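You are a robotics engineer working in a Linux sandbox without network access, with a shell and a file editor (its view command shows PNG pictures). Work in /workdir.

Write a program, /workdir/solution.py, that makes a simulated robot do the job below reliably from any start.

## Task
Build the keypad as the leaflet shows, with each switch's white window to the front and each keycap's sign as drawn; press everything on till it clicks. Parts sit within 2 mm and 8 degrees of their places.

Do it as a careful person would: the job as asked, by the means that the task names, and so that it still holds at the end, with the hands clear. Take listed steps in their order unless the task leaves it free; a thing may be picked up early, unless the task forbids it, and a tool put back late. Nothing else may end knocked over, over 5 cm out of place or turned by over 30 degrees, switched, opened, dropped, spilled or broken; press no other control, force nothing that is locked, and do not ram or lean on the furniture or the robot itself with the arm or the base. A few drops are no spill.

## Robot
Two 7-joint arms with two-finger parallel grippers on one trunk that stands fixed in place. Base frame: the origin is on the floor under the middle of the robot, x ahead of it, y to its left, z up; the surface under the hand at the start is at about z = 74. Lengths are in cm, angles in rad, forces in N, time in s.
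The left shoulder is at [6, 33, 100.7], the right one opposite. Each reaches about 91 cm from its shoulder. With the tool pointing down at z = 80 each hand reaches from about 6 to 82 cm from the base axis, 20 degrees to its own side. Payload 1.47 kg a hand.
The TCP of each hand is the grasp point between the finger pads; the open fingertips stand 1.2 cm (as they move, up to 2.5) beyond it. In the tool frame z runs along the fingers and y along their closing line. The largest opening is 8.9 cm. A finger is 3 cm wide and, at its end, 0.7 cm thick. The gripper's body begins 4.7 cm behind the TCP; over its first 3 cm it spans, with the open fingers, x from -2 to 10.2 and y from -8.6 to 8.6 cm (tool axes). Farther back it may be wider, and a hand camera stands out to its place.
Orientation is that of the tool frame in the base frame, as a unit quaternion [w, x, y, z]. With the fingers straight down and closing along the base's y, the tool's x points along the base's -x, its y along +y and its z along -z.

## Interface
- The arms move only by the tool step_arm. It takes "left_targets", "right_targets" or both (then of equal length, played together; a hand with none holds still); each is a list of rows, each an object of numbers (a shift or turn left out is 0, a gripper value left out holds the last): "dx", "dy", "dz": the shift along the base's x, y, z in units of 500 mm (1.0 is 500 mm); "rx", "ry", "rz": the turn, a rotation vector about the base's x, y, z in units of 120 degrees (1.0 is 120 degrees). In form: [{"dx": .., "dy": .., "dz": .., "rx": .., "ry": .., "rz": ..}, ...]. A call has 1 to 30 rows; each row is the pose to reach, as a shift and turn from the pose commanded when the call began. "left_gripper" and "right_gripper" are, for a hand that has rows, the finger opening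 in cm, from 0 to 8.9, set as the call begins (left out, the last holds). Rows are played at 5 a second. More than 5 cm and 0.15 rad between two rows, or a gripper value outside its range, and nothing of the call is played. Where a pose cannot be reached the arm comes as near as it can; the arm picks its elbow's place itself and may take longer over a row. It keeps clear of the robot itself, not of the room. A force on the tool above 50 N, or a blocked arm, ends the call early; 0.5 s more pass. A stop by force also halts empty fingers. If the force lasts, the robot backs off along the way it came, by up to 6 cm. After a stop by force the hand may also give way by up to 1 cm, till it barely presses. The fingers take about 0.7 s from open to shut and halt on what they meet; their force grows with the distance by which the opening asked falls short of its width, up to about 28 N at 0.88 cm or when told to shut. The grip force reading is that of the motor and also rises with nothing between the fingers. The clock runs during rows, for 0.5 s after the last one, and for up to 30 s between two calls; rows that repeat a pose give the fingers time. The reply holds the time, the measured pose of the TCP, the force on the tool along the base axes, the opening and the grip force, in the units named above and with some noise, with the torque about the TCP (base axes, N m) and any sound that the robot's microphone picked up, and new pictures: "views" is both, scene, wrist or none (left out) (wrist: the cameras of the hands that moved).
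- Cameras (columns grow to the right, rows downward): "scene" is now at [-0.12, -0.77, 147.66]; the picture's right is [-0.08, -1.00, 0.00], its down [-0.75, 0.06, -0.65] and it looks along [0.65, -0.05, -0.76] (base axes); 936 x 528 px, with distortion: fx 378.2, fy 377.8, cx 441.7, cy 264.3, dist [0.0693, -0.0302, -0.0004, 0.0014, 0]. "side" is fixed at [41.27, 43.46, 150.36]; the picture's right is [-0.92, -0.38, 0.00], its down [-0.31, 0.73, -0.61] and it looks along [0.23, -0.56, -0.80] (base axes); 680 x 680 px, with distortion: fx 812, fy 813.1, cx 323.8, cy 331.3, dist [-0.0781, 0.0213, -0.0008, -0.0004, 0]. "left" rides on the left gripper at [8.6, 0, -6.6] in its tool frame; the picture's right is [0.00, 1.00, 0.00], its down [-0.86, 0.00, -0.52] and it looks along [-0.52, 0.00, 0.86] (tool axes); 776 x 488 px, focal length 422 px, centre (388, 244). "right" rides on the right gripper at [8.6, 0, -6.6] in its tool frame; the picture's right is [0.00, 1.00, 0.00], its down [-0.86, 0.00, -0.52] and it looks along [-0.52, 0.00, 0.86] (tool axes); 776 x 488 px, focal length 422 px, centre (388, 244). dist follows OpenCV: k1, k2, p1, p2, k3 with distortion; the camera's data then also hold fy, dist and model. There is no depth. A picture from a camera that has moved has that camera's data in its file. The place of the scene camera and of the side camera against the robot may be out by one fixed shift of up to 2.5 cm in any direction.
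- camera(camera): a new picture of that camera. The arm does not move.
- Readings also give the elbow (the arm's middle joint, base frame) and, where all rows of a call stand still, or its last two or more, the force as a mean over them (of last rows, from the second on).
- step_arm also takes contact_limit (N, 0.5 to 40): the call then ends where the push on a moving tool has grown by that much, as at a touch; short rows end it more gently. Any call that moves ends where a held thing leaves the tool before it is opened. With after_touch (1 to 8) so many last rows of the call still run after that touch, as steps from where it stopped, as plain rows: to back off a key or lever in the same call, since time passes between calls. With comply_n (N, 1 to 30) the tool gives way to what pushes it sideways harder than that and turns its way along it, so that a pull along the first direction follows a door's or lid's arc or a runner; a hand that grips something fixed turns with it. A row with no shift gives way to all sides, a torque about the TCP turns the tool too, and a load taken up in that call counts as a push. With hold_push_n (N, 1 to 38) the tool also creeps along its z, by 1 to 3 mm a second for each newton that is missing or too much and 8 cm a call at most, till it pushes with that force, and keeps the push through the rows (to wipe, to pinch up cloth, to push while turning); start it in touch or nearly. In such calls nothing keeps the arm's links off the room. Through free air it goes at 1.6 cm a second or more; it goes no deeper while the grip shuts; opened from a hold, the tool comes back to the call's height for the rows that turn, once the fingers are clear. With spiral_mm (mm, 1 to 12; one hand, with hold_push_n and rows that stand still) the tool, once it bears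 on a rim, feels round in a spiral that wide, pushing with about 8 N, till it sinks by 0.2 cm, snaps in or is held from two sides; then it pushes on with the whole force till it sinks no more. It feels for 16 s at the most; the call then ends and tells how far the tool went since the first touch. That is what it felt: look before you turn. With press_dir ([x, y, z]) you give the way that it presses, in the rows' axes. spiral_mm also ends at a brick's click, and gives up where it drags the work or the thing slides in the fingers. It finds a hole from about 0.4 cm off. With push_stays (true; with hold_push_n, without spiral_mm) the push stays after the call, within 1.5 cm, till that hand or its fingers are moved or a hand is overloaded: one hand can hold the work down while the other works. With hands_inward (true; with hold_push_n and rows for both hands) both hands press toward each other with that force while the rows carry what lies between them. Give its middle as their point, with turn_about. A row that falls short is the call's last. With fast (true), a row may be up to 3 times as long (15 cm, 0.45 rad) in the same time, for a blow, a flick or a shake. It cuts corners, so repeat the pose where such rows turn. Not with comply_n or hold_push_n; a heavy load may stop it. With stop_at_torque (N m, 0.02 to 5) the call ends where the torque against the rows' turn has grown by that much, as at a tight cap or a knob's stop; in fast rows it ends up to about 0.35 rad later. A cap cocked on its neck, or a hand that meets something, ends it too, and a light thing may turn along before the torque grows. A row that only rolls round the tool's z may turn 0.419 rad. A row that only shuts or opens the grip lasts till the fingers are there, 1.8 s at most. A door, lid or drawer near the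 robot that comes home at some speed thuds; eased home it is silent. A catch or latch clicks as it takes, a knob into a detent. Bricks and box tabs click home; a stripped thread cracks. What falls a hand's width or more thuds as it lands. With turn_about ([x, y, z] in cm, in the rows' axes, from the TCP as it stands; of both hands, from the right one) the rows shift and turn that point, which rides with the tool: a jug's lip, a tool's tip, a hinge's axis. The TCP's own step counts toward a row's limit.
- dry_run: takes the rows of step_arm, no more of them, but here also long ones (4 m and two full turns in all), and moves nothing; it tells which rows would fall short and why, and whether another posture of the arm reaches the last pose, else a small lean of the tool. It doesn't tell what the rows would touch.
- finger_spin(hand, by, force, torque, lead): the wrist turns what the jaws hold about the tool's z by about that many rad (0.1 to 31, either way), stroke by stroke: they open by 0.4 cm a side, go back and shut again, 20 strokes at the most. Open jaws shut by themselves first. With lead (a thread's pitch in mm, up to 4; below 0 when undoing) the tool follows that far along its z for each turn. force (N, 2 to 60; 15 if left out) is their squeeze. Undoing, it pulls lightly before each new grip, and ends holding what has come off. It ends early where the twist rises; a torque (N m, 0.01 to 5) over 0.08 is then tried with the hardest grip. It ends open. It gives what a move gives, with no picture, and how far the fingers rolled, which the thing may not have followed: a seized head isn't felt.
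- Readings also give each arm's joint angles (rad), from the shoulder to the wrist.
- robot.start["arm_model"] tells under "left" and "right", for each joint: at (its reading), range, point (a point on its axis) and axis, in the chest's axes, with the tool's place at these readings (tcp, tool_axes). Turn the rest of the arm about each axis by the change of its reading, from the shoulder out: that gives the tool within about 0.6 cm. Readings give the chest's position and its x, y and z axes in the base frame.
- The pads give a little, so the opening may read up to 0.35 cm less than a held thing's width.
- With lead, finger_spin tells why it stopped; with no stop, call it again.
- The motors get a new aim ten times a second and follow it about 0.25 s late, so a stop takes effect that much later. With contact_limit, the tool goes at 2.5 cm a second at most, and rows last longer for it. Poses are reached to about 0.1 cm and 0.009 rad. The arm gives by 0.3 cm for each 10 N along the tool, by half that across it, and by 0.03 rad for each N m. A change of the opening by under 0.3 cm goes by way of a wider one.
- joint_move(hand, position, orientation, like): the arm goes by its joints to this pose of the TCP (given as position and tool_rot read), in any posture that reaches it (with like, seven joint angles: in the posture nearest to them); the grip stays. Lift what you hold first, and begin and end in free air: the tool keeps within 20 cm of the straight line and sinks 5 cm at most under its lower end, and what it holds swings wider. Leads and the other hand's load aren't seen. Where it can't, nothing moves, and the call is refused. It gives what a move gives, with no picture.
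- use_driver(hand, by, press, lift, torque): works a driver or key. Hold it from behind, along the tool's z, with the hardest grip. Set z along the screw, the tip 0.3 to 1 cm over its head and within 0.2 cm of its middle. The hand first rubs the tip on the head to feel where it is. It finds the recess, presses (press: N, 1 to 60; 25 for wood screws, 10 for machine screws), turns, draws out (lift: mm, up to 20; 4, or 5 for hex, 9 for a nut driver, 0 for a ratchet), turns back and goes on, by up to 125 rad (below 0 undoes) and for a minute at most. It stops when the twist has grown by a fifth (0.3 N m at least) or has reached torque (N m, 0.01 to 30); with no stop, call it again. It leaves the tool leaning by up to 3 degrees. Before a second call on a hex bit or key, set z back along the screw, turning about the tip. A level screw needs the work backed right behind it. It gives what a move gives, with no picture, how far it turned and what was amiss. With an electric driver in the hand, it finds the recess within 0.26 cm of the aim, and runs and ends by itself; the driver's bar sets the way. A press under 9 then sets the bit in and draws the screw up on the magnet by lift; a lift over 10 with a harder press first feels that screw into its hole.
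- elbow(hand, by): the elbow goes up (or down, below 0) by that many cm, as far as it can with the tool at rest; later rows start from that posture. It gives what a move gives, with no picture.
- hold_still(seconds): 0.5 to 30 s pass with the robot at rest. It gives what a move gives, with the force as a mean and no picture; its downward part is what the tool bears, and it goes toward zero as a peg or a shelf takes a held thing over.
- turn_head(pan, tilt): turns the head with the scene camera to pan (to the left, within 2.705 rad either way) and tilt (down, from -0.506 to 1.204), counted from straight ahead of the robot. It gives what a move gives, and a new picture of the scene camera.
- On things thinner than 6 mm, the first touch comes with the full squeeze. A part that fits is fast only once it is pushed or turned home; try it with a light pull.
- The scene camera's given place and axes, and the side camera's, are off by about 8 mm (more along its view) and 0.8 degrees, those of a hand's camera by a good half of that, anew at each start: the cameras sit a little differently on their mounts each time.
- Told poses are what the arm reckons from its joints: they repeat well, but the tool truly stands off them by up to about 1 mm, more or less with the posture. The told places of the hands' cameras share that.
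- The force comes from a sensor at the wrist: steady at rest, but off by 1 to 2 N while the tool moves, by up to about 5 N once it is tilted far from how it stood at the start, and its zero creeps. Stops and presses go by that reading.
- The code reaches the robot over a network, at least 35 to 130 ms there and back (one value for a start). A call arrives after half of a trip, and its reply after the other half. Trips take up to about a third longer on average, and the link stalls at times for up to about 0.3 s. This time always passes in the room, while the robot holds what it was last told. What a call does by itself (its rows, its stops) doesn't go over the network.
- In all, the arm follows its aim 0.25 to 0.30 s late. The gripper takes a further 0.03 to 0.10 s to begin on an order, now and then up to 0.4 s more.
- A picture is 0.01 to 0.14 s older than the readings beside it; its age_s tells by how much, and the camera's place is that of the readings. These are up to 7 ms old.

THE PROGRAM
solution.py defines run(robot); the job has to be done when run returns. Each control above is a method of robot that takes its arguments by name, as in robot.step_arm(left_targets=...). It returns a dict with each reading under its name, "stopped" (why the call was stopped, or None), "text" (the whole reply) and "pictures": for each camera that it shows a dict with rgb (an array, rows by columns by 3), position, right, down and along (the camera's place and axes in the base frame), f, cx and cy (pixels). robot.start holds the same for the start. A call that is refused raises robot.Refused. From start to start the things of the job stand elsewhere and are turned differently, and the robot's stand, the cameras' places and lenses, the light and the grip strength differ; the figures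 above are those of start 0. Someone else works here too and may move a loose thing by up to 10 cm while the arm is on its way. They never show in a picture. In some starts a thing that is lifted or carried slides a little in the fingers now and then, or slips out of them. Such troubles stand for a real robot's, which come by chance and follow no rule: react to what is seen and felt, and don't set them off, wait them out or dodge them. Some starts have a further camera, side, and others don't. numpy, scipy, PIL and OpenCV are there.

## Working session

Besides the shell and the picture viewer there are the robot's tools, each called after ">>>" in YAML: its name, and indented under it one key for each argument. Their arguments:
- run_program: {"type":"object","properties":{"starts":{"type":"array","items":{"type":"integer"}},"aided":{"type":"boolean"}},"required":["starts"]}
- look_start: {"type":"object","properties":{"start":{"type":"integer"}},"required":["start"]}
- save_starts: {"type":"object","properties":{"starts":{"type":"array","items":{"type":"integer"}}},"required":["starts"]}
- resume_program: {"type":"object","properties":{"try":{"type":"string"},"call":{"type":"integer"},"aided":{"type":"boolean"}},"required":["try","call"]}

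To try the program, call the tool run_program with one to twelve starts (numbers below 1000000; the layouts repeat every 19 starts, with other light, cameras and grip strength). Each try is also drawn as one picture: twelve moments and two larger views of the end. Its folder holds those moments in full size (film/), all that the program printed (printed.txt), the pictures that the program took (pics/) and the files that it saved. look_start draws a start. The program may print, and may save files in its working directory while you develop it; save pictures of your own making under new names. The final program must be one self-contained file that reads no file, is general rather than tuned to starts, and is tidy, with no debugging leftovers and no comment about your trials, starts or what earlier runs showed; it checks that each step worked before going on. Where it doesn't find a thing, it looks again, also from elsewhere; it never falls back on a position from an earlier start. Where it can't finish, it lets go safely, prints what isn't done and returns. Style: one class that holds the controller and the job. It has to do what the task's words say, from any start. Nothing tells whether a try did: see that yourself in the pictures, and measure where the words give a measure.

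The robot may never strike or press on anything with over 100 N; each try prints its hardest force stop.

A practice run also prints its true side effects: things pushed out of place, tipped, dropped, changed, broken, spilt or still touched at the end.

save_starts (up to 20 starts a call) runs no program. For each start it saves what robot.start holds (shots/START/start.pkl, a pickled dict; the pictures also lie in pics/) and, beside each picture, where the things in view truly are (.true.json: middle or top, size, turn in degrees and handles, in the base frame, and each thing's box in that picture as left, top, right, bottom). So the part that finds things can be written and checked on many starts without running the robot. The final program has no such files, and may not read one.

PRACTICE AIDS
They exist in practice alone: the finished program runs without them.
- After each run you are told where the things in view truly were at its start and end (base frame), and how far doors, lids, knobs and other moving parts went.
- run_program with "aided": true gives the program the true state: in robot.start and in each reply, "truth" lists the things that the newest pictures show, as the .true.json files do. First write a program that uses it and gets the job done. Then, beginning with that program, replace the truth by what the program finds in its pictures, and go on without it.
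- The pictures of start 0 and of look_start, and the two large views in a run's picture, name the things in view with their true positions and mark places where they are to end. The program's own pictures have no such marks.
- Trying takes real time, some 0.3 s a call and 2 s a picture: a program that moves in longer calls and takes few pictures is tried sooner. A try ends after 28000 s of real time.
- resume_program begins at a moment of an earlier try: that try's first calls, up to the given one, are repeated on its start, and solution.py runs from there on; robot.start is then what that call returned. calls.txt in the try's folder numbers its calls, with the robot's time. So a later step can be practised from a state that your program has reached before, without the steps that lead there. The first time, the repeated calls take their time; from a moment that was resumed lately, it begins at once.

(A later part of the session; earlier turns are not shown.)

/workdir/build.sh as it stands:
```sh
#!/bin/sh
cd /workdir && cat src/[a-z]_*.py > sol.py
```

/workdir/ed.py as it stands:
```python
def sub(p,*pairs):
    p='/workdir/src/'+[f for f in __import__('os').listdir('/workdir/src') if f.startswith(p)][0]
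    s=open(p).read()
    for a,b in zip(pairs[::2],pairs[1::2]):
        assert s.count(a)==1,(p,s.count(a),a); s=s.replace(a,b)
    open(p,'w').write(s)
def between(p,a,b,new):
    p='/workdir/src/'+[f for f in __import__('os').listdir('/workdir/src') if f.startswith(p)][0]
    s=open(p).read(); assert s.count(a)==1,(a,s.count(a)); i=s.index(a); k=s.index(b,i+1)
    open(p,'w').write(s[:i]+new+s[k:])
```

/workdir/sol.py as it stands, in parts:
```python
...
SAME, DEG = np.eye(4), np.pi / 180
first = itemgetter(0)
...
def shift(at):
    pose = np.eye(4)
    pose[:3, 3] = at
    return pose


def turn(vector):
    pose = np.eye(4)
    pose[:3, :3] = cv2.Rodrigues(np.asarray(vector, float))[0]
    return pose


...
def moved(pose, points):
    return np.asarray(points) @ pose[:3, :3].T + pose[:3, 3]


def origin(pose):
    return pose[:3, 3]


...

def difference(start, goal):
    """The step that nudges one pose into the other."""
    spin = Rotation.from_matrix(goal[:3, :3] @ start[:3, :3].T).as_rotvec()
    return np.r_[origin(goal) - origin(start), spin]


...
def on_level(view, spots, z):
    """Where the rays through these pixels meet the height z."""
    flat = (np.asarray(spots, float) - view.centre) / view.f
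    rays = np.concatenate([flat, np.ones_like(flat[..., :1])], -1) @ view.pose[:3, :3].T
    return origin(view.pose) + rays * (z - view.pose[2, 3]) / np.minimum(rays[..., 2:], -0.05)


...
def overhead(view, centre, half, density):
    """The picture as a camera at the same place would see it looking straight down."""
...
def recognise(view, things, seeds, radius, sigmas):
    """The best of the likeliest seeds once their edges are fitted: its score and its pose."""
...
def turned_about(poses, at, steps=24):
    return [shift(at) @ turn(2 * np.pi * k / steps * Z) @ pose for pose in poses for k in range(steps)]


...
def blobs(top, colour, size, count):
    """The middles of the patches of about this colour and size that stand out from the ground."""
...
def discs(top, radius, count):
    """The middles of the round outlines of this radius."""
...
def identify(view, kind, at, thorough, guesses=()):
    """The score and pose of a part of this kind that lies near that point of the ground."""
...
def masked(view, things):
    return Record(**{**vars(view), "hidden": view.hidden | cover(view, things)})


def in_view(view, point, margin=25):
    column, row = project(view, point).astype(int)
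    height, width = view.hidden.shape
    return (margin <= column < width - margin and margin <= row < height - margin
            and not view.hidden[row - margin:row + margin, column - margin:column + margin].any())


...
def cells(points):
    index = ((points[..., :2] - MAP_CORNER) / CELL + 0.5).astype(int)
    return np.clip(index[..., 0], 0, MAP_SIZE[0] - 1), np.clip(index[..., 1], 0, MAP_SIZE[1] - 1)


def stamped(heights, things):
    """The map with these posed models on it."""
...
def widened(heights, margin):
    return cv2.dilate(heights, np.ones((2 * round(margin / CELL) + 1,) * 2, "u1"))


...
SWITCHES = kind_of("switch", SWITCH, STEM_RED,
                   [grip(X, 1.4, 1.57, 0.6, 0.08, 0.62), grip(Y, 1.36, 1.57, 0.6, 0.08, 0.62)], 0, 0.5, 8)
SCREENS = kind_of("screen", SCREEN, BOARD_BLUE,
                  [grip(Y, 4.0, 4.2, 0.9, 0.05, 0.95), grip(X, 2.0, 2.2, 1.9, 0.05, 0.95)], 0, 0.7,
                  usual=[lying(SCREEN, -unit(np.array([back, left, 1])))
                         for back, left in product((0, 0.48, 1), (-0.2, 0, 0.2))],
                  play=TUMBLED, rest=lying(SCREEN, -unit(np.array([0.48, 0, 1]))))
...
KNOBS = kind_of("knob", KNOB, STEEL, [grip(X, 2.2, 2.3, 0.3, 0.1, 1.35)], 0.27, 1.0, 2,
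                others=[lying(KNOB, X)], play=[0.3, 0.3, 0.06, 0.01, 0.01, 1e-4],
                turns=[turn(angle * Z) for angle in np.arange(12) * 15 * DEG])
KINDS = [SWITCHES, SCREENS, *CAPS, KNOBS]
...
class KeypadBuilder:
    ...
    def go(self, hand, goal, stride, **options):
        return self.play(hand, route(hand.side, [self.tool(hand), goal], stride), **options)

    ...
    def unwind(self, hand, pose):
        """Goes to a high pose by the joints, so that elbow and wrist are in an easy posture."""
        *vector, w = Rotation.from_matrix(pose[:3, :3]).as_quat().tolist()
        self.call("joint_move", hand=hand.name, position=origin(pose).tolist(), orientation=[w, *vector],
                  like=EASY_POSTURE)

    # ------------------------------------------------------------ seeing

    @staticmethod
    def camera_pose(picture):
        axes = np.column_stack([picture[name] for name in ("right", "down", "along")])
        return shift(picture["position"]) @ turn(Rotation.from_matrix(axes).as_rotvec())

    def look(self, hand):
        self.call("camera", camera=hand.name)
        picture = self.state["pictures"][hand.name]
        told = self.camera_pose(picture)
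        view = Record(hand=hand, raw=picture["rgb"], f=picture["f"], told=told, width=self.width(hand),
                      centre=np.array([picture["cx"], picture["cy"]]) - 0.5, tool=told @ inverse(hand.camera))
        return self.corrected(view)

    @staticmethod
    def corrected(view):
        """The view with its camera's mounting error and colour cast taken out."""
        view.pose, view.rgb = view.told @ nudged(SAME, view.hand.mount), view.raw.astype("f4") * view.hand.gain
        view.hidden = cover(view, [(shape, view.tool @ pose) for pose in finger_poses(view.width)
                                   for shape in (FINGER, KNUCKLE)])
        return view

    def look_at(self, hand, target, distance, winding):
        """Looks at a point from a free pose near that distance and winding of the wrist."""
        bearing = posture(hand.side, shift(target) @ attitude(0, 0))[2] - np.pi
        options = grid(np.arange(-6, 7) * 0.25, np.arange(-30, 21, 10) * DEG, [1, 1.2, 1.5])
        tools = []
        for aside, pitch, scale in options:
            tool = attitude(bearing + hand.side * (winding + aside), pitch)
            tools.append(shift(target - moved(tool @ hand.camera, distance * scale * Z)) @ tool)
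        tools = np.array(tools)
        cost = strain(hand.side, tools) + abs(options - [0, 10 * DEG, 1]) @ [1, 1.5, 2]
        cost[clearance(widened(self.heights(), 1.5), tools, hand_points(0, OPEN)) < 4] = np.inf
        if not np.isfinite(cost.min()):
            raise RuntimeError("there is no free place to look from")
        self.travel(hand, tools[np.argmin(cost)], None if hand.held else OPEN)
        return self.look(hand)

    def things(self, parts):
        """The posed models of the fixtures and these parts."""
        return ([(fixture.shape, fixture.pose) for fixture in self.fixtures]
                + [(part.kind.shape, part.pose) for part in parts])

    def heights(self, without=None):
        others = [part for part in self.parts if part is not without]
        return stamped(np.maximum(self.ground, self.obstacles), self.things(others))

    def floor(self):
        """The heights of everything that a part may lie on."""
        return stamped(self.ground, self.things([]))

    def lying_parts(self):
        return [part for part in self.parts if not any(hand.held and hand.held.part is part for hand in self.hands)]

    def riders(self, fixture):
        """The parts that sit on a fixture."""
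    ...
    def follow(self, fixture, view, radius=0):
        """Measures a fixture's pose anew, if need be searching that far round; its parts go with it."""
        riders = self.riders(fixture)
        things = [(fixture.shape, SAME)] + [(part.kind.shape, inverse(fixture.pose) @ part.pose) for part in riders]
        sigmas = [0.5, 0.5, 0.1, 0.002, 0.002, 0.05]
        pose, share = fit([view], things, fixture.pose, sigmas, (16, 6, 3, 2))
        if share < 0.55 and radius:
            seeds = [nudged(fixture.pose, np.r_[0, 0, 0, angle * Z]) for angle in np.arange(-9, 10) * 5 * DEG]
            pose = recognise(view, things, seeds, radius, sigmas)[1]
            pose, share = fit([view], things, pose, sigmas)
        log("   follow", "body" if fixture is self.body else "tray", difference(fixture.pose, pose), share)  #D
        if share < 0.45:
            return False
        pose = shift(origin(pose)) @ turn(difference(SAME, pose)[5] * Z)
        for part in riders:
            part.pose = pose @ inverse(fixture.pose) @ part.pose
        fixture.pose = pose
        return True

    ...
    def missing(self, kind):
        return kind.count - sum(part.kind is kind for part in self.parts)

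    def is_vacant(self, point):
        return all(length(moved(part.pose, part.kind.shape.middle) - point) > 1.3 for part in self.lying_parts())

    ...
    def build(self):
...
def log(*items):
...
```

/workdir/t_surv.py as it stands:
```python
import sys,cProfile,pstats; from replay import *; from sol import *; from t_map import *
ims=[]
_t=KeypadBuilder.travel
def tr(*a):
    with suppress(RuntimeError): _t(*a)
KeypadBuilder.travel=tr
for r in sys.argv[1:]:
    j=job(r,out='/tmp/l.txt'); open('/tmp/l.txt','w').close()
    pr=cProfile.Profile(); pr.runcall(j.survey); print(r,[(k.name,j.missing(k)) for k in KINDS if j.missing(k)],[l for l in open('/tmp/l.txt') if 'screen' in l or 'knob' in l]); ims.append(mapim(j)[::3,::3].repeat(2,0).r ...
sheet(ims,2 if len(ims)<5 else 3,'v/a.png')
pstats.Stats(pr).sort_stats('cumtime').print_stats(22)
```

```bash
cd /workdir; python - <<'E'
from ed import *
between('f','''    @staticmethod
    def find_fixture''','''    @staticmethod
    def loose''','''    @staticmethod
    def find_fixture(shape, views, near):
        seeds, best = turned_about([SAME], near, 48), (0.0, SAME)
        for view in views:
            if best[0] < 0.8:
                found = recognise(view, [(shape, SAME)], seeds, 30, [0.5, 0.5, 0.3, 0.003, 0.003, 0.1])
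                best = max(best, found, key=first)
        return best[0], levelled(best[1])

    def notice(self, views, thorough):
        """Searches the views for the parts that are not known yet; the surest finds come first."""
        floor, room = self.floor(), self.heights()
        for kinds in (KINDS[:-1], [KNOBS]):
            found = []
            for view, least in [*product(views, [0.8]), (None, 0.5)]:
                found += self.candidates(view, kinds, floor, room, thorough) if view else []
                for rank, score, pose, kind in sorted(found, key=first, reverse=True):
                    if rank > least and score > 0.58 and self.missing(kind) and self.is_vacant(moved(pose, kind.shape.middle)):
                        log("   noticed", kind.name, score, difference(SAME, pose))  #D
                        self.parts.append(Record(kind=kind, pose=pose, seated=False))
                        patch = widened(stamped(np.zeros_like(floor), [(kind.shape, pose)]), 1.3)
                        self.obstacles[self.obstacles < patch + 1.5] = 0

    def candidates(self, view, kinds, floor, room, thorough):
        """What in a view may be a missing part: rank, score, pose and kind."""
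        kinds = [kind for kind in kinds if self.missing(kind)]
        if not kinds:
            return
        levels = np.arange(floor.max(), floor.min() - 0.1, -0.1)
        view = masked(view, [(part.kind.shape, part.pose) for part in self.lying_parts()])
        top = overhead(view, np.array([*view.pose[:2, 3] + 10 * view.pose[:2, 2], levels[-1] + 1.7]), 42, 5)
        for kind in kinds:
            count = self.missing(kind) + 3
            spots = blobs(top, kind.colour, 1.5 if kind is SWITCHES else 3, count)
            if kind is KNOBS:
                spots = np.vstack([discs(top, 5.5, count + 3), spots])
            for spot in spots:
                ray = np.array([on_level(top, spot, level + 0.9) for level in levels]) - 0.9 * Z
                at = ray[np.argmax(ray[:, 2] - 0.1 <= floor[cells(ray)])]
                at[2] = floor[cells(at)]
                sight = np.linspace(at + 4 * Z, origin(view.pose), 60)
                if (sight[:, 2] > room[cells(sight)]).all():
                    score, pose = identify(view, kind, at, thorough or kind is SCREENS)
                    cut_off = not in_view(view, origin(pose), int(12 * kind.shape.radius))
                    yield score - 0.1 * cut_off, score, pose, kind

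''')
sub('a','def difference(start, goal):','''def levelled(pose):
    """The pose with only its turn about the vertical."""
    return shift(origin(pose)) @ turn(np.arctan2(pose[1, 0], pose[0, 0]) * Z)


def difference(start, goal):''')
sub('f','''        pose = shift(origin(pose)) @ turn(difference(SAME, pose)[5] * Z)
        for part in riders''','''        pose = levelled(pose)
        for part in riders''')
E
./build.sh; python t_surv.py runs/010_start17 runs/010_start0 runs/010_start3 runs/010_start11 2>&1 | head -16
```

```text
runs/010_start17 [] ['  28   37.7    noticed screen 0.83 [66.73 11.82 75.40 0.12 -0.39 0.19]\n', '  28   37.7    noticed knob 0.85 [72.06 -27.02 74.69 0.001 0.001 -0.000]\n', '  28   37.7    noticed knob 0.83 [49.11 -6.13 74.69 0.001 -0.000 -0.000]\n']
runs/010_start0 [] ['  28   38.5    noticed screen 0.76 [57.46 19.58 75.43 0.39 -0.49 0.60]\n', '  28   38.5    noticed knob 0.88 [75.07 -4.07 74.71 -0.000 0.001 -0.000]\n', '  28   38.5    noticed knob 0.81 [50.59 -14.62 74.01 -0.001 -0.001 0.000]\n']
runs/010_start3 [] ['  28   37.5    noticed screen 0.89 [43.05 -13.01 75.03 -2.03 0.26 2.27]\n', '  28   37.5    noticed knob 0.83 [72.84 -21.21 74.66 0.001 0.001 0.000]\n', '  28   37.5    noticed knob 0.77 [72.60 -30.80 74.66 0.001 0.000 0.000]\n']
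runs/010_start11 [] ['  28   40.0    noticed screen 0.81 [75.05 19.58 75.06 0.38 -0.40 0.93]\n', '  28   40.0    noticed knob 0.79 [58.73 -10.71 74.66 0.001 -0.001 0.000]\n', '  28   40.0    noticed knob 0.77 [47.72 -7.71 73.96 0.002 0.000 0.000]\n']
         3523511 function calls in 47.638 seconds

   Ordered by: cumulative time
   List reduced from 422 to 22 due to restriction <22>

   ncalls  tottime  percall  cumtime  percall filename:lineno(function)
        1    0.001    0.001   47.638   47.638 /workdir/sol.py:1065(survey)
        1    0.003    0.003   39.823   39.823 /workdir/sol.py:1092(map_bench)
      179    0.037    0.000   33.967    0.190 /workdir/sol.py:504(recognise)
        2    0.055    0.027   29.102   14.551 /workdir/sol.py:1136(notice)
      207    0.048    0.000   28.865    0.139 /workdir/sol.py:1150(candidates)
      175    0.015    0.000   24.602    0.141 /workdir/sol.py:564(identify)
```

```bash
cd /workdir; mkdir -p old; cp solution.py old/sol_010.py; cat > go.sh <<'E'
#!/bin/sh
# go.sh [extra python line]: builds, installs as solution.py and archives under the next run number
cd /workdir && ./build.sh && cp sol.py solution.py && echo "$1" >> solution.py && python -c "import solution" && n=$(ls runs | cut -c1-3 | sort -n | tail -1) && n=$(printf %03d $(expr $n + 1)) && cp solution.py old/sol_$n.py && echo next run $n && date
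E
chmod +x go.sh; ./go.sh
```

```text
next run 011
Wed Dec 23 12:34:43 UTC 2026
```

>>> run_program:
  starts: [11,3,12,16,2,5,7,14]

```text
start 11: the program ran to its end; ended at 550 s after 413 calls; force stops 0; side effects: none; picture: runs/011_start11/film.png
truly, at the start (base frame, cm): key switch middle [71.7, 13.5, 75.8], turned -90.0 degrees; key switch middle [71.7, 10.3, 75.8], turned 0.0 degrees; key switch middle [71.7, 7.1, 75.8], turned -90.0 degrees; key switch middle [71.7, 3.9, 75.8], turned -90.0 degrees; key switch middle [65.7, 13.5, 75.8], turned -180.0 degrees; key switch middle [65.7, 10.3, 75.8], turned -90.0 degrees; key switch middle [65.7, 7.1, 75.8], turned 0.0 degrees; key switch middle [65.7, 3.9, 75.8], turned -90.0 degrees; blue screen middle [74.8, 19.4, 75.6], turned -34.0 degrees; blue keycap middle [67.7, -28.2, 75.2], turned -86.0 degrees; green keycap middle [63.3, -29.7, 75.2], turned 62.0 degrees; purple keycap middle [72.7, -24.0, 75.2], turned -10.0 degrees; red keycap middle [62.7, -19.8, 75.2], turned -80.0 degrees; white keycap middle [67.7, -19.8, 75.2], turned -95.0 degrees; yellow keycap middle [72.7, -19.8, 75.2], turned -174.0 degrees; orange keycap middle [63.6, -24.3, 75.2], turned -23.0 degrees
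truly, at the end (base frame, cm): key switch middle [65.5, -5.3, 76.5], turned -90.0 degrees; key switch middle [65.5, -3.2, 76.5], turned -90.0 degrees; key switch middle [65.5, -9.5, 76.5], turned -90.0 degrees; key switch middle [65.5, -7.4, 76.5], turned -89.0 degrees; key switch middle [69.5, -9.5, 76.5], turned -90.0 degrees; key switch middle [69.5, -7.4, 76.5], turned -89.0 degrees; key switch middle [69.5, -5.3, 76.5], turned -89.0 degrees; key switch middle [69.5, -3.2, 76.5], turned -90.0 degrees; blue screen middle [73.4, -6.3, 76.6], turned -90.0 degrees; blue keycap middle [69.5, -3.2, 77.5], turned -90.0 degrees; green keycap middle [69.5, -5.3, 77.5], turned -89.0 degrees; purple keycap middle [69.5, -7.4, 77.5], turned -90.0 degrees; red keycap middle [69.5, -9.5, 77.5], turned -90.0 degrees; white keycap middle [65.5, -3.2, 77.5], turned -90.0 degrees; yellow keycap middle [65.5, -5.3, 77.5], turned -90.0 degrees; orange keycap middle [65.5, -7.4, 77.5], turned -90.0 degrees
the part slipped out of the fingers; looking again
the white keycap is not where it was; looking again
The keypad is built.

start 3: the program ran to its end; ended at 579 s after 438 calls; force stops 0; side effects: none; picture: runs/011_start3/film.png
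truly, at the start (base frame, cm): key switch middle [61.7, 13.5, 75.8], turned -90.0 degrees; key switch middle [61.7, 10.3, 75.8], turned 0.0 degrees; key switch middle [61.7, 7.1, 75.8], turned -90.0 degrees; key switch middle [61.7, 3.9, 75.8], turned -90.0 degrees; key switch middle [55.7, 13.5, 75.8], turned -180.0 degrees; key switch middle [55.7, 10.3, 75.8], turned -90.0 degrees; key switch middle [55.7, 7.1, 75.8], turned 0.0 degrees; key switch middle [55.7, 3.9, 75.8], turned -90.0 degrees; blue screen middle [43.0, -12.9, 75.0], turned -101.0 degrees; blue keycap middle [57.7, -28.2, 75.2], turned -86.0 degrees; green keycap middle [52.7, -28.2, 75.2], turned -98.0 degrees; purple keycap middle [62.7, -24.0, 75.2], turned -10.0 degrees; red keycap middle [51.6, -17.9, 75.2], turned -25.0 degrees; white keycap middle [57.7, -19.8, 75.2], turned -95.0 degrees; yellow keycap middle [62.7, -19.8, 75.2], turned -174.0 degrees; orange keycap middle [52.7, -24.0, 75.2], turned -83.0 degrees
truly, at the end (base frame, cm): key switch middle [59.9, -5.3, 76.5], turned -90.0 degrees; key switch middle [55.9, -7.4, 76.5], turned -90.0 degrees; key switch middle [59.9, -7.4, 76.5], turned -89.0 degrees; key switch middle [59.9, -9.5, 76.5], turned -90.0 degrees; key switch middle [55.9, -9.5, 76.5], turned -90.0 degrees; key switch middle [55.9, -5.3, 76.5], turned -90.0 degrees; key switch middle [59.9, -3.2, 76.5], turned -90.0 degrees; key switch middle [55.9, -3.2, 76.5], turned -90.0 degrees; blue screen middle [63.8, -6.3, 76.6], turned -90.0 degrees; blue keycap middle [59.9, -3.2, 77.5], turned -90.0 degrees; green keycap middle [59.9, -5.3, 77.5], turned -90.0 degrees; purple keycap middle [59.9, -7.4, 77.5], turned -90.0 degrees; red keycap middle [59.9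, -9.5, 77.5], turned -90.0 degrees; white keycap middle [55.9, -3.2, 77.5], turned -90.0 degrees; yellow keycap middle [55.9, -5.3, 77.5], turned -89.0 degrees; orange keycap middle [55.9, -7.4, 77.5], turned -90.0 degrees
no hand can take the screen to its seat; mapping the bench again
The keypad is built.

start 12: the program ran to its end; ended at 491 s after 378 calls; force stops 0; side effects: none; picture: runs/011_start12/film.png
truly, at the start (base frame, cm): key switch middle [71.7, 23.5, 75.8], turned -90.0 degrees; key switch middle [71.7, 20.3, 75.8], turned 0.0 degrees; key switch middle [71.7, 17.1, 75.8], turned -90.0 degrees; key switch middle [71.7, 13.9, 75.8], turned -90.0 degrees; key switch middle [65.7, 23.5, 75.8], turned -180.0 degrees; key switch middle [65.7, 20.3, 75.8], turned -90.0 degrees; key switch middle [65.7, 17.1, 75.8], turned 0.0 degrees; key switch middle [65.7, 13.9, 75.8], turned -90.0 degrees; blue screen middle [63.9, 28.4, 75.4], turned 143.0 degrees; blue keycap middle [67.7, -18.2, 75.2], turned -86.0 degrees; green keycap middle [62.7, -18.2, 75.2], turned -98.0 degrees; purple keycap middle [72.7, -14.0, 75.2], turned -10.0 degrees; red keycap middle [62.7, -9.8, 75.2], turned -80.0 degrees; white keycap middle [67.7, -9.8, 75.2], turned -95.0 degrees; yellow keycap middle [72.7, -9.8, 75.2], turned -174.0 degrees; orange keycap middle [62.7, -14.0, 75.2], turned -83.0 degrees
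truly, at the end (base frame, cm): key switch middle [69.8, 2.7, 76.5], turned -91.0 degrees; key switch middle [65.8, 4.8, 76.5], turned -90.0 degrees; key switch middle [69.8, 4.8, 76.5], turned -91.0 degrees; key switch middle [69.8, 6.9, 76.5], turned -90.0 degrees; key switch middle [65.8, 0.6, 76.5], turned -90.0 degrees; key switch middle [65.8, 6.9, 76.5], turned -90.0 degrees; key switch middle [65.8, 2.7, 76.5], turned -90.0 degrees; key switch middle [69.8, 0.6, 76.5], turned -90.0 degrees; blue screen middle [73.7, 3.7, 76.6], turned -90.0 degrees; blue keycap middle [69.8, 6.9, 77.5], turned -90.0 degrees; green keycap middle [69.8, 4.8, 77.5], turned -90.0 degrees; purple keycap middle [69.8, 2.7, 77.5], turned -90.0 degrees; red keycap middle [69.8, 0.6, 77.5], turned -90.0 degrees; white keycap middle [65.8, 6.9, 77.5], turned -90.0 degrees; yellow keycap middle [65.8, 4.8, 77.5], turned -89.0 degrees; orange keycap middle [65.8, 2.7, 77.5], turned -90.0 degrees
The keypad is built.

start 16: the program ran to its end; ended at 570 s after 419 calls; force stops 0; side effects: none; picture: runs/011_start16/film.png
truly, at the start (base frame, cm): key switch middle [71.7, 18.5, 75.8], turned -90.0 degrees; key switch middle [71.7, 15.3, 75.8], turned 0.0 degrees; key switch middle [71.7, 12.1, 75.8], turned -90.0 degrees; key switch middle [71.7, 8.9, 75.8], turned -90.0 degrees; key switch middle [65.7, 18.5, 75.8], turned -180.0 degrees; key switch middle [65.7, 15.3, 75.8], turned -90.0 degrees; key switch middle [65.7, 12.1, 75.8], turned 0.0 degrees; key switch middle [65.7, 8.9, 75.8], turned -90.0 degrees; blue screen middle [76.1, 12.2, 75.3], turned -157.0 degrees; blue keycap middle [67.7, -23.2, 75.2], turned -86.0 degrees; green keycap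 middle [62.7, -23.2, 75.2], turned -98.0 degrees; purple keycap middle [72.7, -19.0, 75.2], turned -10.0 degrees; red keycap middle [61.5, -13.0, 75.2], turned 151.0 degrees; white keycap middle [67.7, -14.8, 75.2], turned -95.0 degrees; yellow keycap middle [73.8, -13.7, 75.2], turned -112.0 degrees; orange keycap middle [62.5, -17.9, 75.2], turned -72.0 degrees
truly, at the end (base frame, cm): key switch middle [69.8, -4.4, 76.5], turned -90.0 degrees; key switch middle [69.8, 1.9, 76.5], turned -90.0 degrees; key switch middle [69.8, -0.2, 76.5], turned -90.0 degrees; key switch middle [65.8, -4.4, 76.5], turned -89.0 degrees; key switch middle [65.8, -2.3, 76.5], turned -90.0 degrees; key switch middle [69.8, -2.3, 76.5], turned -90.0 degrees; key switch middle [65.8, 1.9, 76.5], turned -90.0 degrees; key switch middle [65.8, -0.2, 76.5], turned -89.0 degrees; blue screen middle [73.7, -1.3, 76.6], turned -90.0 degrees; blue keycap middle [69.8, 1.9, 77.5], turned -90.0 degrees; green keycap middle [69.8, -0.2, 77.5], turned -90.0 degrees; purple keycap middle [69.8, -2.3, 77.5], turned -90.0 degrees; red keycap middle [69.8, -4.4, 77.5], turned -90.0 degrees; white keycap middle [65.8, 1.9, 77.5], turned -90.0 degrees; yellow keycap middle [65.8, -0.2, 77.5], turned -90.0 degrees; orange keycap middle [65.8, -2.3, 77.5], turned -90.0 degrees
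no hand can take the screen to its seat; mapping the bench again
The keypad is built.

start 2: the program ran to its end; ended at 474 s after 368 calls; force stops 0; side effects: none; picture: runs/011_start2/film.png
truly, at the start (base frame, cm): key switch middle [61.7, 18.5, 75.8], turned -90.0 degrees; key switch middle [61.7, 15.3, 75.8], turned 0.0 degrees; key switch middle [61.7, 12.1, 75.8], turned -90.0 degrees; key switch middle [61.7, 8.9, 75.8], turned -90.0 degrees; key switch middle [55.7, 18.5, 75.8], turned -180.0 degrees; key switch middle [55.7, 15.3, 75.8], turned -90.0 degrees; key switch middle [55.7, 12.1, 75.8], turned 0.0 degrees; key switch middle [55.7, 8.9, 75.8], turned -90.0 degrees; blue screen middle [55.1, 23.5, 75.5], turned 25.0 degrees; blue keycap middle [58.9, -23.3, 75.2], turned 4.0 degrees; green keycap middle [52.7, -23.2, 75.2], turned -98.0 degrees; purple keycap middle [62.7, -19.0, 75.2], turned -10.0 degrees; red keycap middle [52.7, -14.8, 75.2], turned -80.0 degrees; white keycap middle [57.7, -14.8, 75.2], turned -95.0 degrees; yellow keycap middle [62.7, -14.8, 75.2], turned -174.0 degrees; orange keycap middle [52.7, -19.0, 75.2], turned -83.0 degrees
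truly, at the end (base frame, cm): key switch middle [59.9, -0.2, 76.5], turned -90.0 degrees; key switch middle [59.9, 1.9, 76.5], turned -90.0 degrees; key switch middle [59.9, -4.4, 76.5], turned -90.0 degrees; key switch middle [55.9, -2.3, 76.5], turned -90.0 degrees; key switch middle [55.9, -4.4, 76.5], turned -90.0 degrees; key switch middle [55.9, -0.2, 76.5], turned -90.0 degrees; key switch middle [59.9, -2.3, 76.5], turned -90.0 degrees; key switch middle [55.9, 1.9, 76.5], turned -91.0 degrees; blue screen middle [63.8, -1.3, 76.6], turned -90.0 degrees; blue keycap middle [59.9, 1.9, 77.5], turned -90.0 degrees; green keycap middle [59.9, -0.2, 77.5], turned -90.0 degrees; purple keycap middle [59.9, -2.3, 77.5], turned -90.0 degrees; red keycap middle [59.9, -4.4, 77.5], turned -90.0 degrees; white keycap middle [55.9, 1.9, 77.5], turned -90.0 degrees; yellow keycap middle [55.9, -0.2, 77.5], turned -90.0 degrees; orange keycap middle [55.9, -2.3, 77.5], turned -91.0 degrees
The keypad is built.

start 5: the program ran to its end; ended at 540 s after 422 calls; force stops 0; side effects: none; picture: runs/011_start5/film.png
truly, at the start (base frame, cm): key switch middle [61.7, 8.5, 75.8], turned -90.0 degrees; key switch middle [61.7, 5.3, 75.8], turned 0.0 degrees; key switch middle [61.7, 2.1, 75.8], turned -90.0 degrees; key switch middle [61.7, -1.1, 75.8], turned -90.0 degrees; key switch middle [55.7, 8.5, 75.8], turned -180.0 degrees; key switch middle [55.7, 5.3, 75.8], turned -90.0 degrees; key switch middle [55.7, 2.1, 75.8], turned 0.0 degrees; key switch middle [55.7, -1.1, 75.8], turned -90.0 degrees; blue screen middle [75.4, 10.3, 75.3], turned -4.0 degrees; blue keycap middle [57.7, -33.2, 75.2], turned -86.0 degrees; green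 keycap middle [52.7, -33.2, 75.2], turned -98.0 degrees; purple keycap middle [62.7, -29.0, 75.2], turned -10.0 degrees; red keycap middle [53.4, -23.8, 75.2], turned -111.0 degrees; white keycap middle [57.7, -24.8, 75.2], turned -95.0 degrees; yellow keycap middle [62.7, -24.8, 75.2], turned -174.0 degrees; orange keycap middle [52.7, -29.0, 75.2], turned -83.0 degrees
truly, at the end (base frame, cm): key switch middle [59.8, -12.4, 76.5], turned -89.0 degrees; key switch middle [59.7, -8.2, 76.5], turned -89.0 degrees; key switch middle [55.8, -12.5, 76.5], turned -89.0 degrees; key switch middle [55.7, -10.4, 76.5], turned -89.0 degrees; key switch middle [55.8, -14.6, 76.5], turned -89.0 degrees; key switch middle [59.7, -10.3, 76.5], turned -89.0 degrees; key switch middle [55.7, -8.3, 76.5], turned -89.0 degrees; key switch middle [59.8, -14.5, 76.5], turned -89.0 degrees; blue screen middle [63.6, -11.3, 76.6], turned -89.0 degrees; blue keycap middle [59.7, -8.2, 77.5], turned -89.0 degrees; green keycap middle [59.7, -10.3, 77.5], turned -89.0 degrees; purple keycap middle [59.8, -12.4, 77.5], turned -89.0 degrees; red keycap middle [59.8, -14.5, 77.5], turned -89.0 degrees; white keycap middle [55.7, -8.3, 77.5], turned -89.0 degrees; yellow keycap middle [55.7, -10.4, 77.5], turned -89.0 degrees; orange keycap middle [55.8, -12.5, 77.5], turned -89.0 degrees
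no hand can take the screen to its seat; mapping the bench again
The keypad is built.

start 7: the program ran to its end; ended at 451 s after 355 calls; force stops 0; side effects: none; picture: runs/011_start7/film.png
truly, at the start (base frame, cm): key switch middle [61.7, 18.5, 75.8], turned -90.0 degrees; key switch middle [61.7, 15.3, 75.8], turned 0.0 degrees; key switch middle [61.7, 12.1, 75.8], turned -90.0 degrees; key switch middle [61.7, 8.9, 75.8], turned -90.0 degrees; key switch middle [55.7, 18.5, 75.8], turned -180.0 degrees; key switch middle [55.7, 15.3, 75.8], turned -90.0 degrees; key switch middle [55.7, 12.1, 75.8], turned 0.0 degrees; key switch middle [55.7, 8.9, 75.8], turned -90.0 degrees; blue screen middle [52.8, 19.9, 75.3], turned 84.0 degrees; blue keycap middle [57.7, -23.2, 75.2], turned -86.0 degrees; green keycap middle [52.7, -23.2, 75.2], turned -98.0 degrees; purple keycap middle [62.7, -19.0, 75.2], turned -10.0 degrees; red keycap middle [52.7, -14.8, 75.2], turned -80.0 degrees; white keycap middle [57.7, -14.8, 75.2], turned -95.0 degrees; yellow keycap middle [62.7, -14.8, 75.2], turned -174.0 degrees; orange keycap middle [52.7, -19.0, 75.2], turned -83.0 degrees
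truly, at the end (base frame, cm): key switch middle [59.8, -0.2, 76.5], turned -90.0 degrees; key switch middle [59.8, 1.9, 76.5], turned -90.0 degrees; key switch middle [55.8, -0.2, 76.5], turned -90.0 degrees; key switch middle [55.8, -2.3, 76.5], turned -90.0 degrees; key switch middle [55.8, -4.4, 76.5], turned -91.0 degrees; key switch middle [59.8, -2.3, 76.5], turned -90.0 degrees; key switch middle [59.8, -4.4, 76.5], turned -90.0 degrees; key switch middle [55.8, 1.9, 76.5], turned -90.0 degrees; blue screen middle [63.7, -1.3, 76.6], turned -90.0 degrees; blue keycap middle [59.8, 1.9, 77.5], turned -90.0 degrees; green keycap middle [59.8, -0.2, 77.5], turned -90.0 degrees; purple keycap middle [59.8, -2.3, 77.5], turned -91.0 degrees; red keycap middle [59.8, -4.4, 77.5], turned -90.0 degrees; white keycap middle [55.8, 1.9, 77.5], turned -90.0 degrees; yellow keycap middle [55.8, -0.2, 77.5], turned -90.0 degrees; orange keycap middle [55.8, -2.3, 77.5], turned -90.0 degrees
The keypad is built.

start 14: the program ran to its end; ended at 470 s after 361 calls; force stops 0; side effects: none; picture: runs/011_start14/film.png
truly, at the start (base frame, cm): key switch middle [61.7, 18.5, 75.8], turned -90.0 degrees; key switch middle [61.7, 15.3, 75.8], turned 0.0 degrees; key switch middle [61.7, 12.1, 75.8], turned -90.0 degrees; key switch middle [61.7, 8.9, 75.8], turned -90.0 degrees; key switch middle [55.7, 18.5, 75.8], turned -180.0 degrees; key switch middle [55.7, 15.3, 75.8], turned -90.0 degrees; key switch middle [55.7, 12.1, 75.8], turned 0.0 degrees; key switch middle [55.7, 8.9, 75.8], turned -90.0 degrees; blue screen middle [45.6, -3.1, 74.8], turned -13.0 degrees; blue keycap middle [57.7, -23.2, 75.2], turned -86.0 degrees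; green keycap middle [52.7, -23.2, 75.2], turned -98.0 degrees; purple keycap middle [62.7, -19.0, 75.2], turned -10.0 degrees; red keycap middle [50.8, -13.9, 75.2], turned -175.0 degrees; white keycap middle [56.8, -14.5, 75.2], turned -38.0 degrees; yellow keycap middle [62.7, -14.8, 75.2], turned -174.0 degrees; orange keycap middle [52.7, -19.0, 75.2], turned -83.0 degrees
truly, at the end (base frame, cm): key switch middle [55.9, -0.3, 76.5], turned -91.0 degrees; key switch middle [55.9, -2.4, 76.5], turned -90.0 degrees; key switch middle [59.9, -4.5, 76.5], turned -90.0 degrees; key switch middle [59.9, -2.4, 76.5], turned -90.0 degrees; key switch middle [55.9, -4.5, 76.5], turned -90.0 degrees; key switch middle [59.9, -0.3, 76.5], turned -90.0 degrees; key switch middle [59.9, 1.8, 76.5], turned -90.0 degrees; key switch middle [55.9, 1.8, 76.5], turned -90.0 degrees; blue screen middle [63.8, -1.3, 76.6], turned -90.0 degrees; blue keycap middle [59.9, 1.8, 77.5], turned -91.0 degrees; green keycap middle [59.9, -0.3, 77.5], turned -90.0 degrees; purple keycap middle [59.9, -2.4, 77.5], turned -90.0 degrees; red keycap middle [59.9, -4.5, 77.5], turned -90.0 degrees; white keycap middle [55.9, 1.8, 77.5], turned -90.0 degrees; yellow keycap middle [55.9, -0.3, 77.5], turned -90.0 degrees; orange keycap middle [55.9, -2.4, 77.5], turned -90.0 degrees
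The keypad is built.
```

```bash
cd /workdir; ls; ls runs | tail -30; wc -l src/*.py solution.py
```

```text
__pycache__
ba0.pkl
ba0.py
ba1.pkl
ba1.py
build.sh
cal17.pkl
cals.pkl
dev.py
ed.py
g_body.pkl
go.sh
inhand.pkl
kin.py
lib.py
old
pics
replay.py
runs
shots
sol.py
solution.py
src
start0
t1.py
t_body.py
t_cal.py
t_col.py
t_find.py
t_hand.py
t_hand0.py
t_knob.py
t_knob2.py
t_map.py
t_mat.py
t_own.py
t_parts.py
t_reach.py
t_refit.py
t_scr.py
t_st.py
t_surv.py
t_tint.py
tools.py
v
vdev.py
007_start0
007_start10
007_start11
007_start12
007_start13
007_start3
008_start19
008_start20
008_start21
008_start22
008_start23
008_start24
008_start25
008_start26
009_start0
009_start11
009_start17
009_start3
010_start0
010_start11
010_start17
010_start3
011_start11
011_start12
011_start14
011_start16
011_start2
011_start3
011_start5
011_start7
   139 src/a_geometry.py
   122 src/b_parts.py
   167 src/c_vision.py
   244 src/d_finding.py
   200 src/e_planning.py
   683 src/f_robot.py
    78 src/z_dev.py
  1634 solution.py
  3267 total
```

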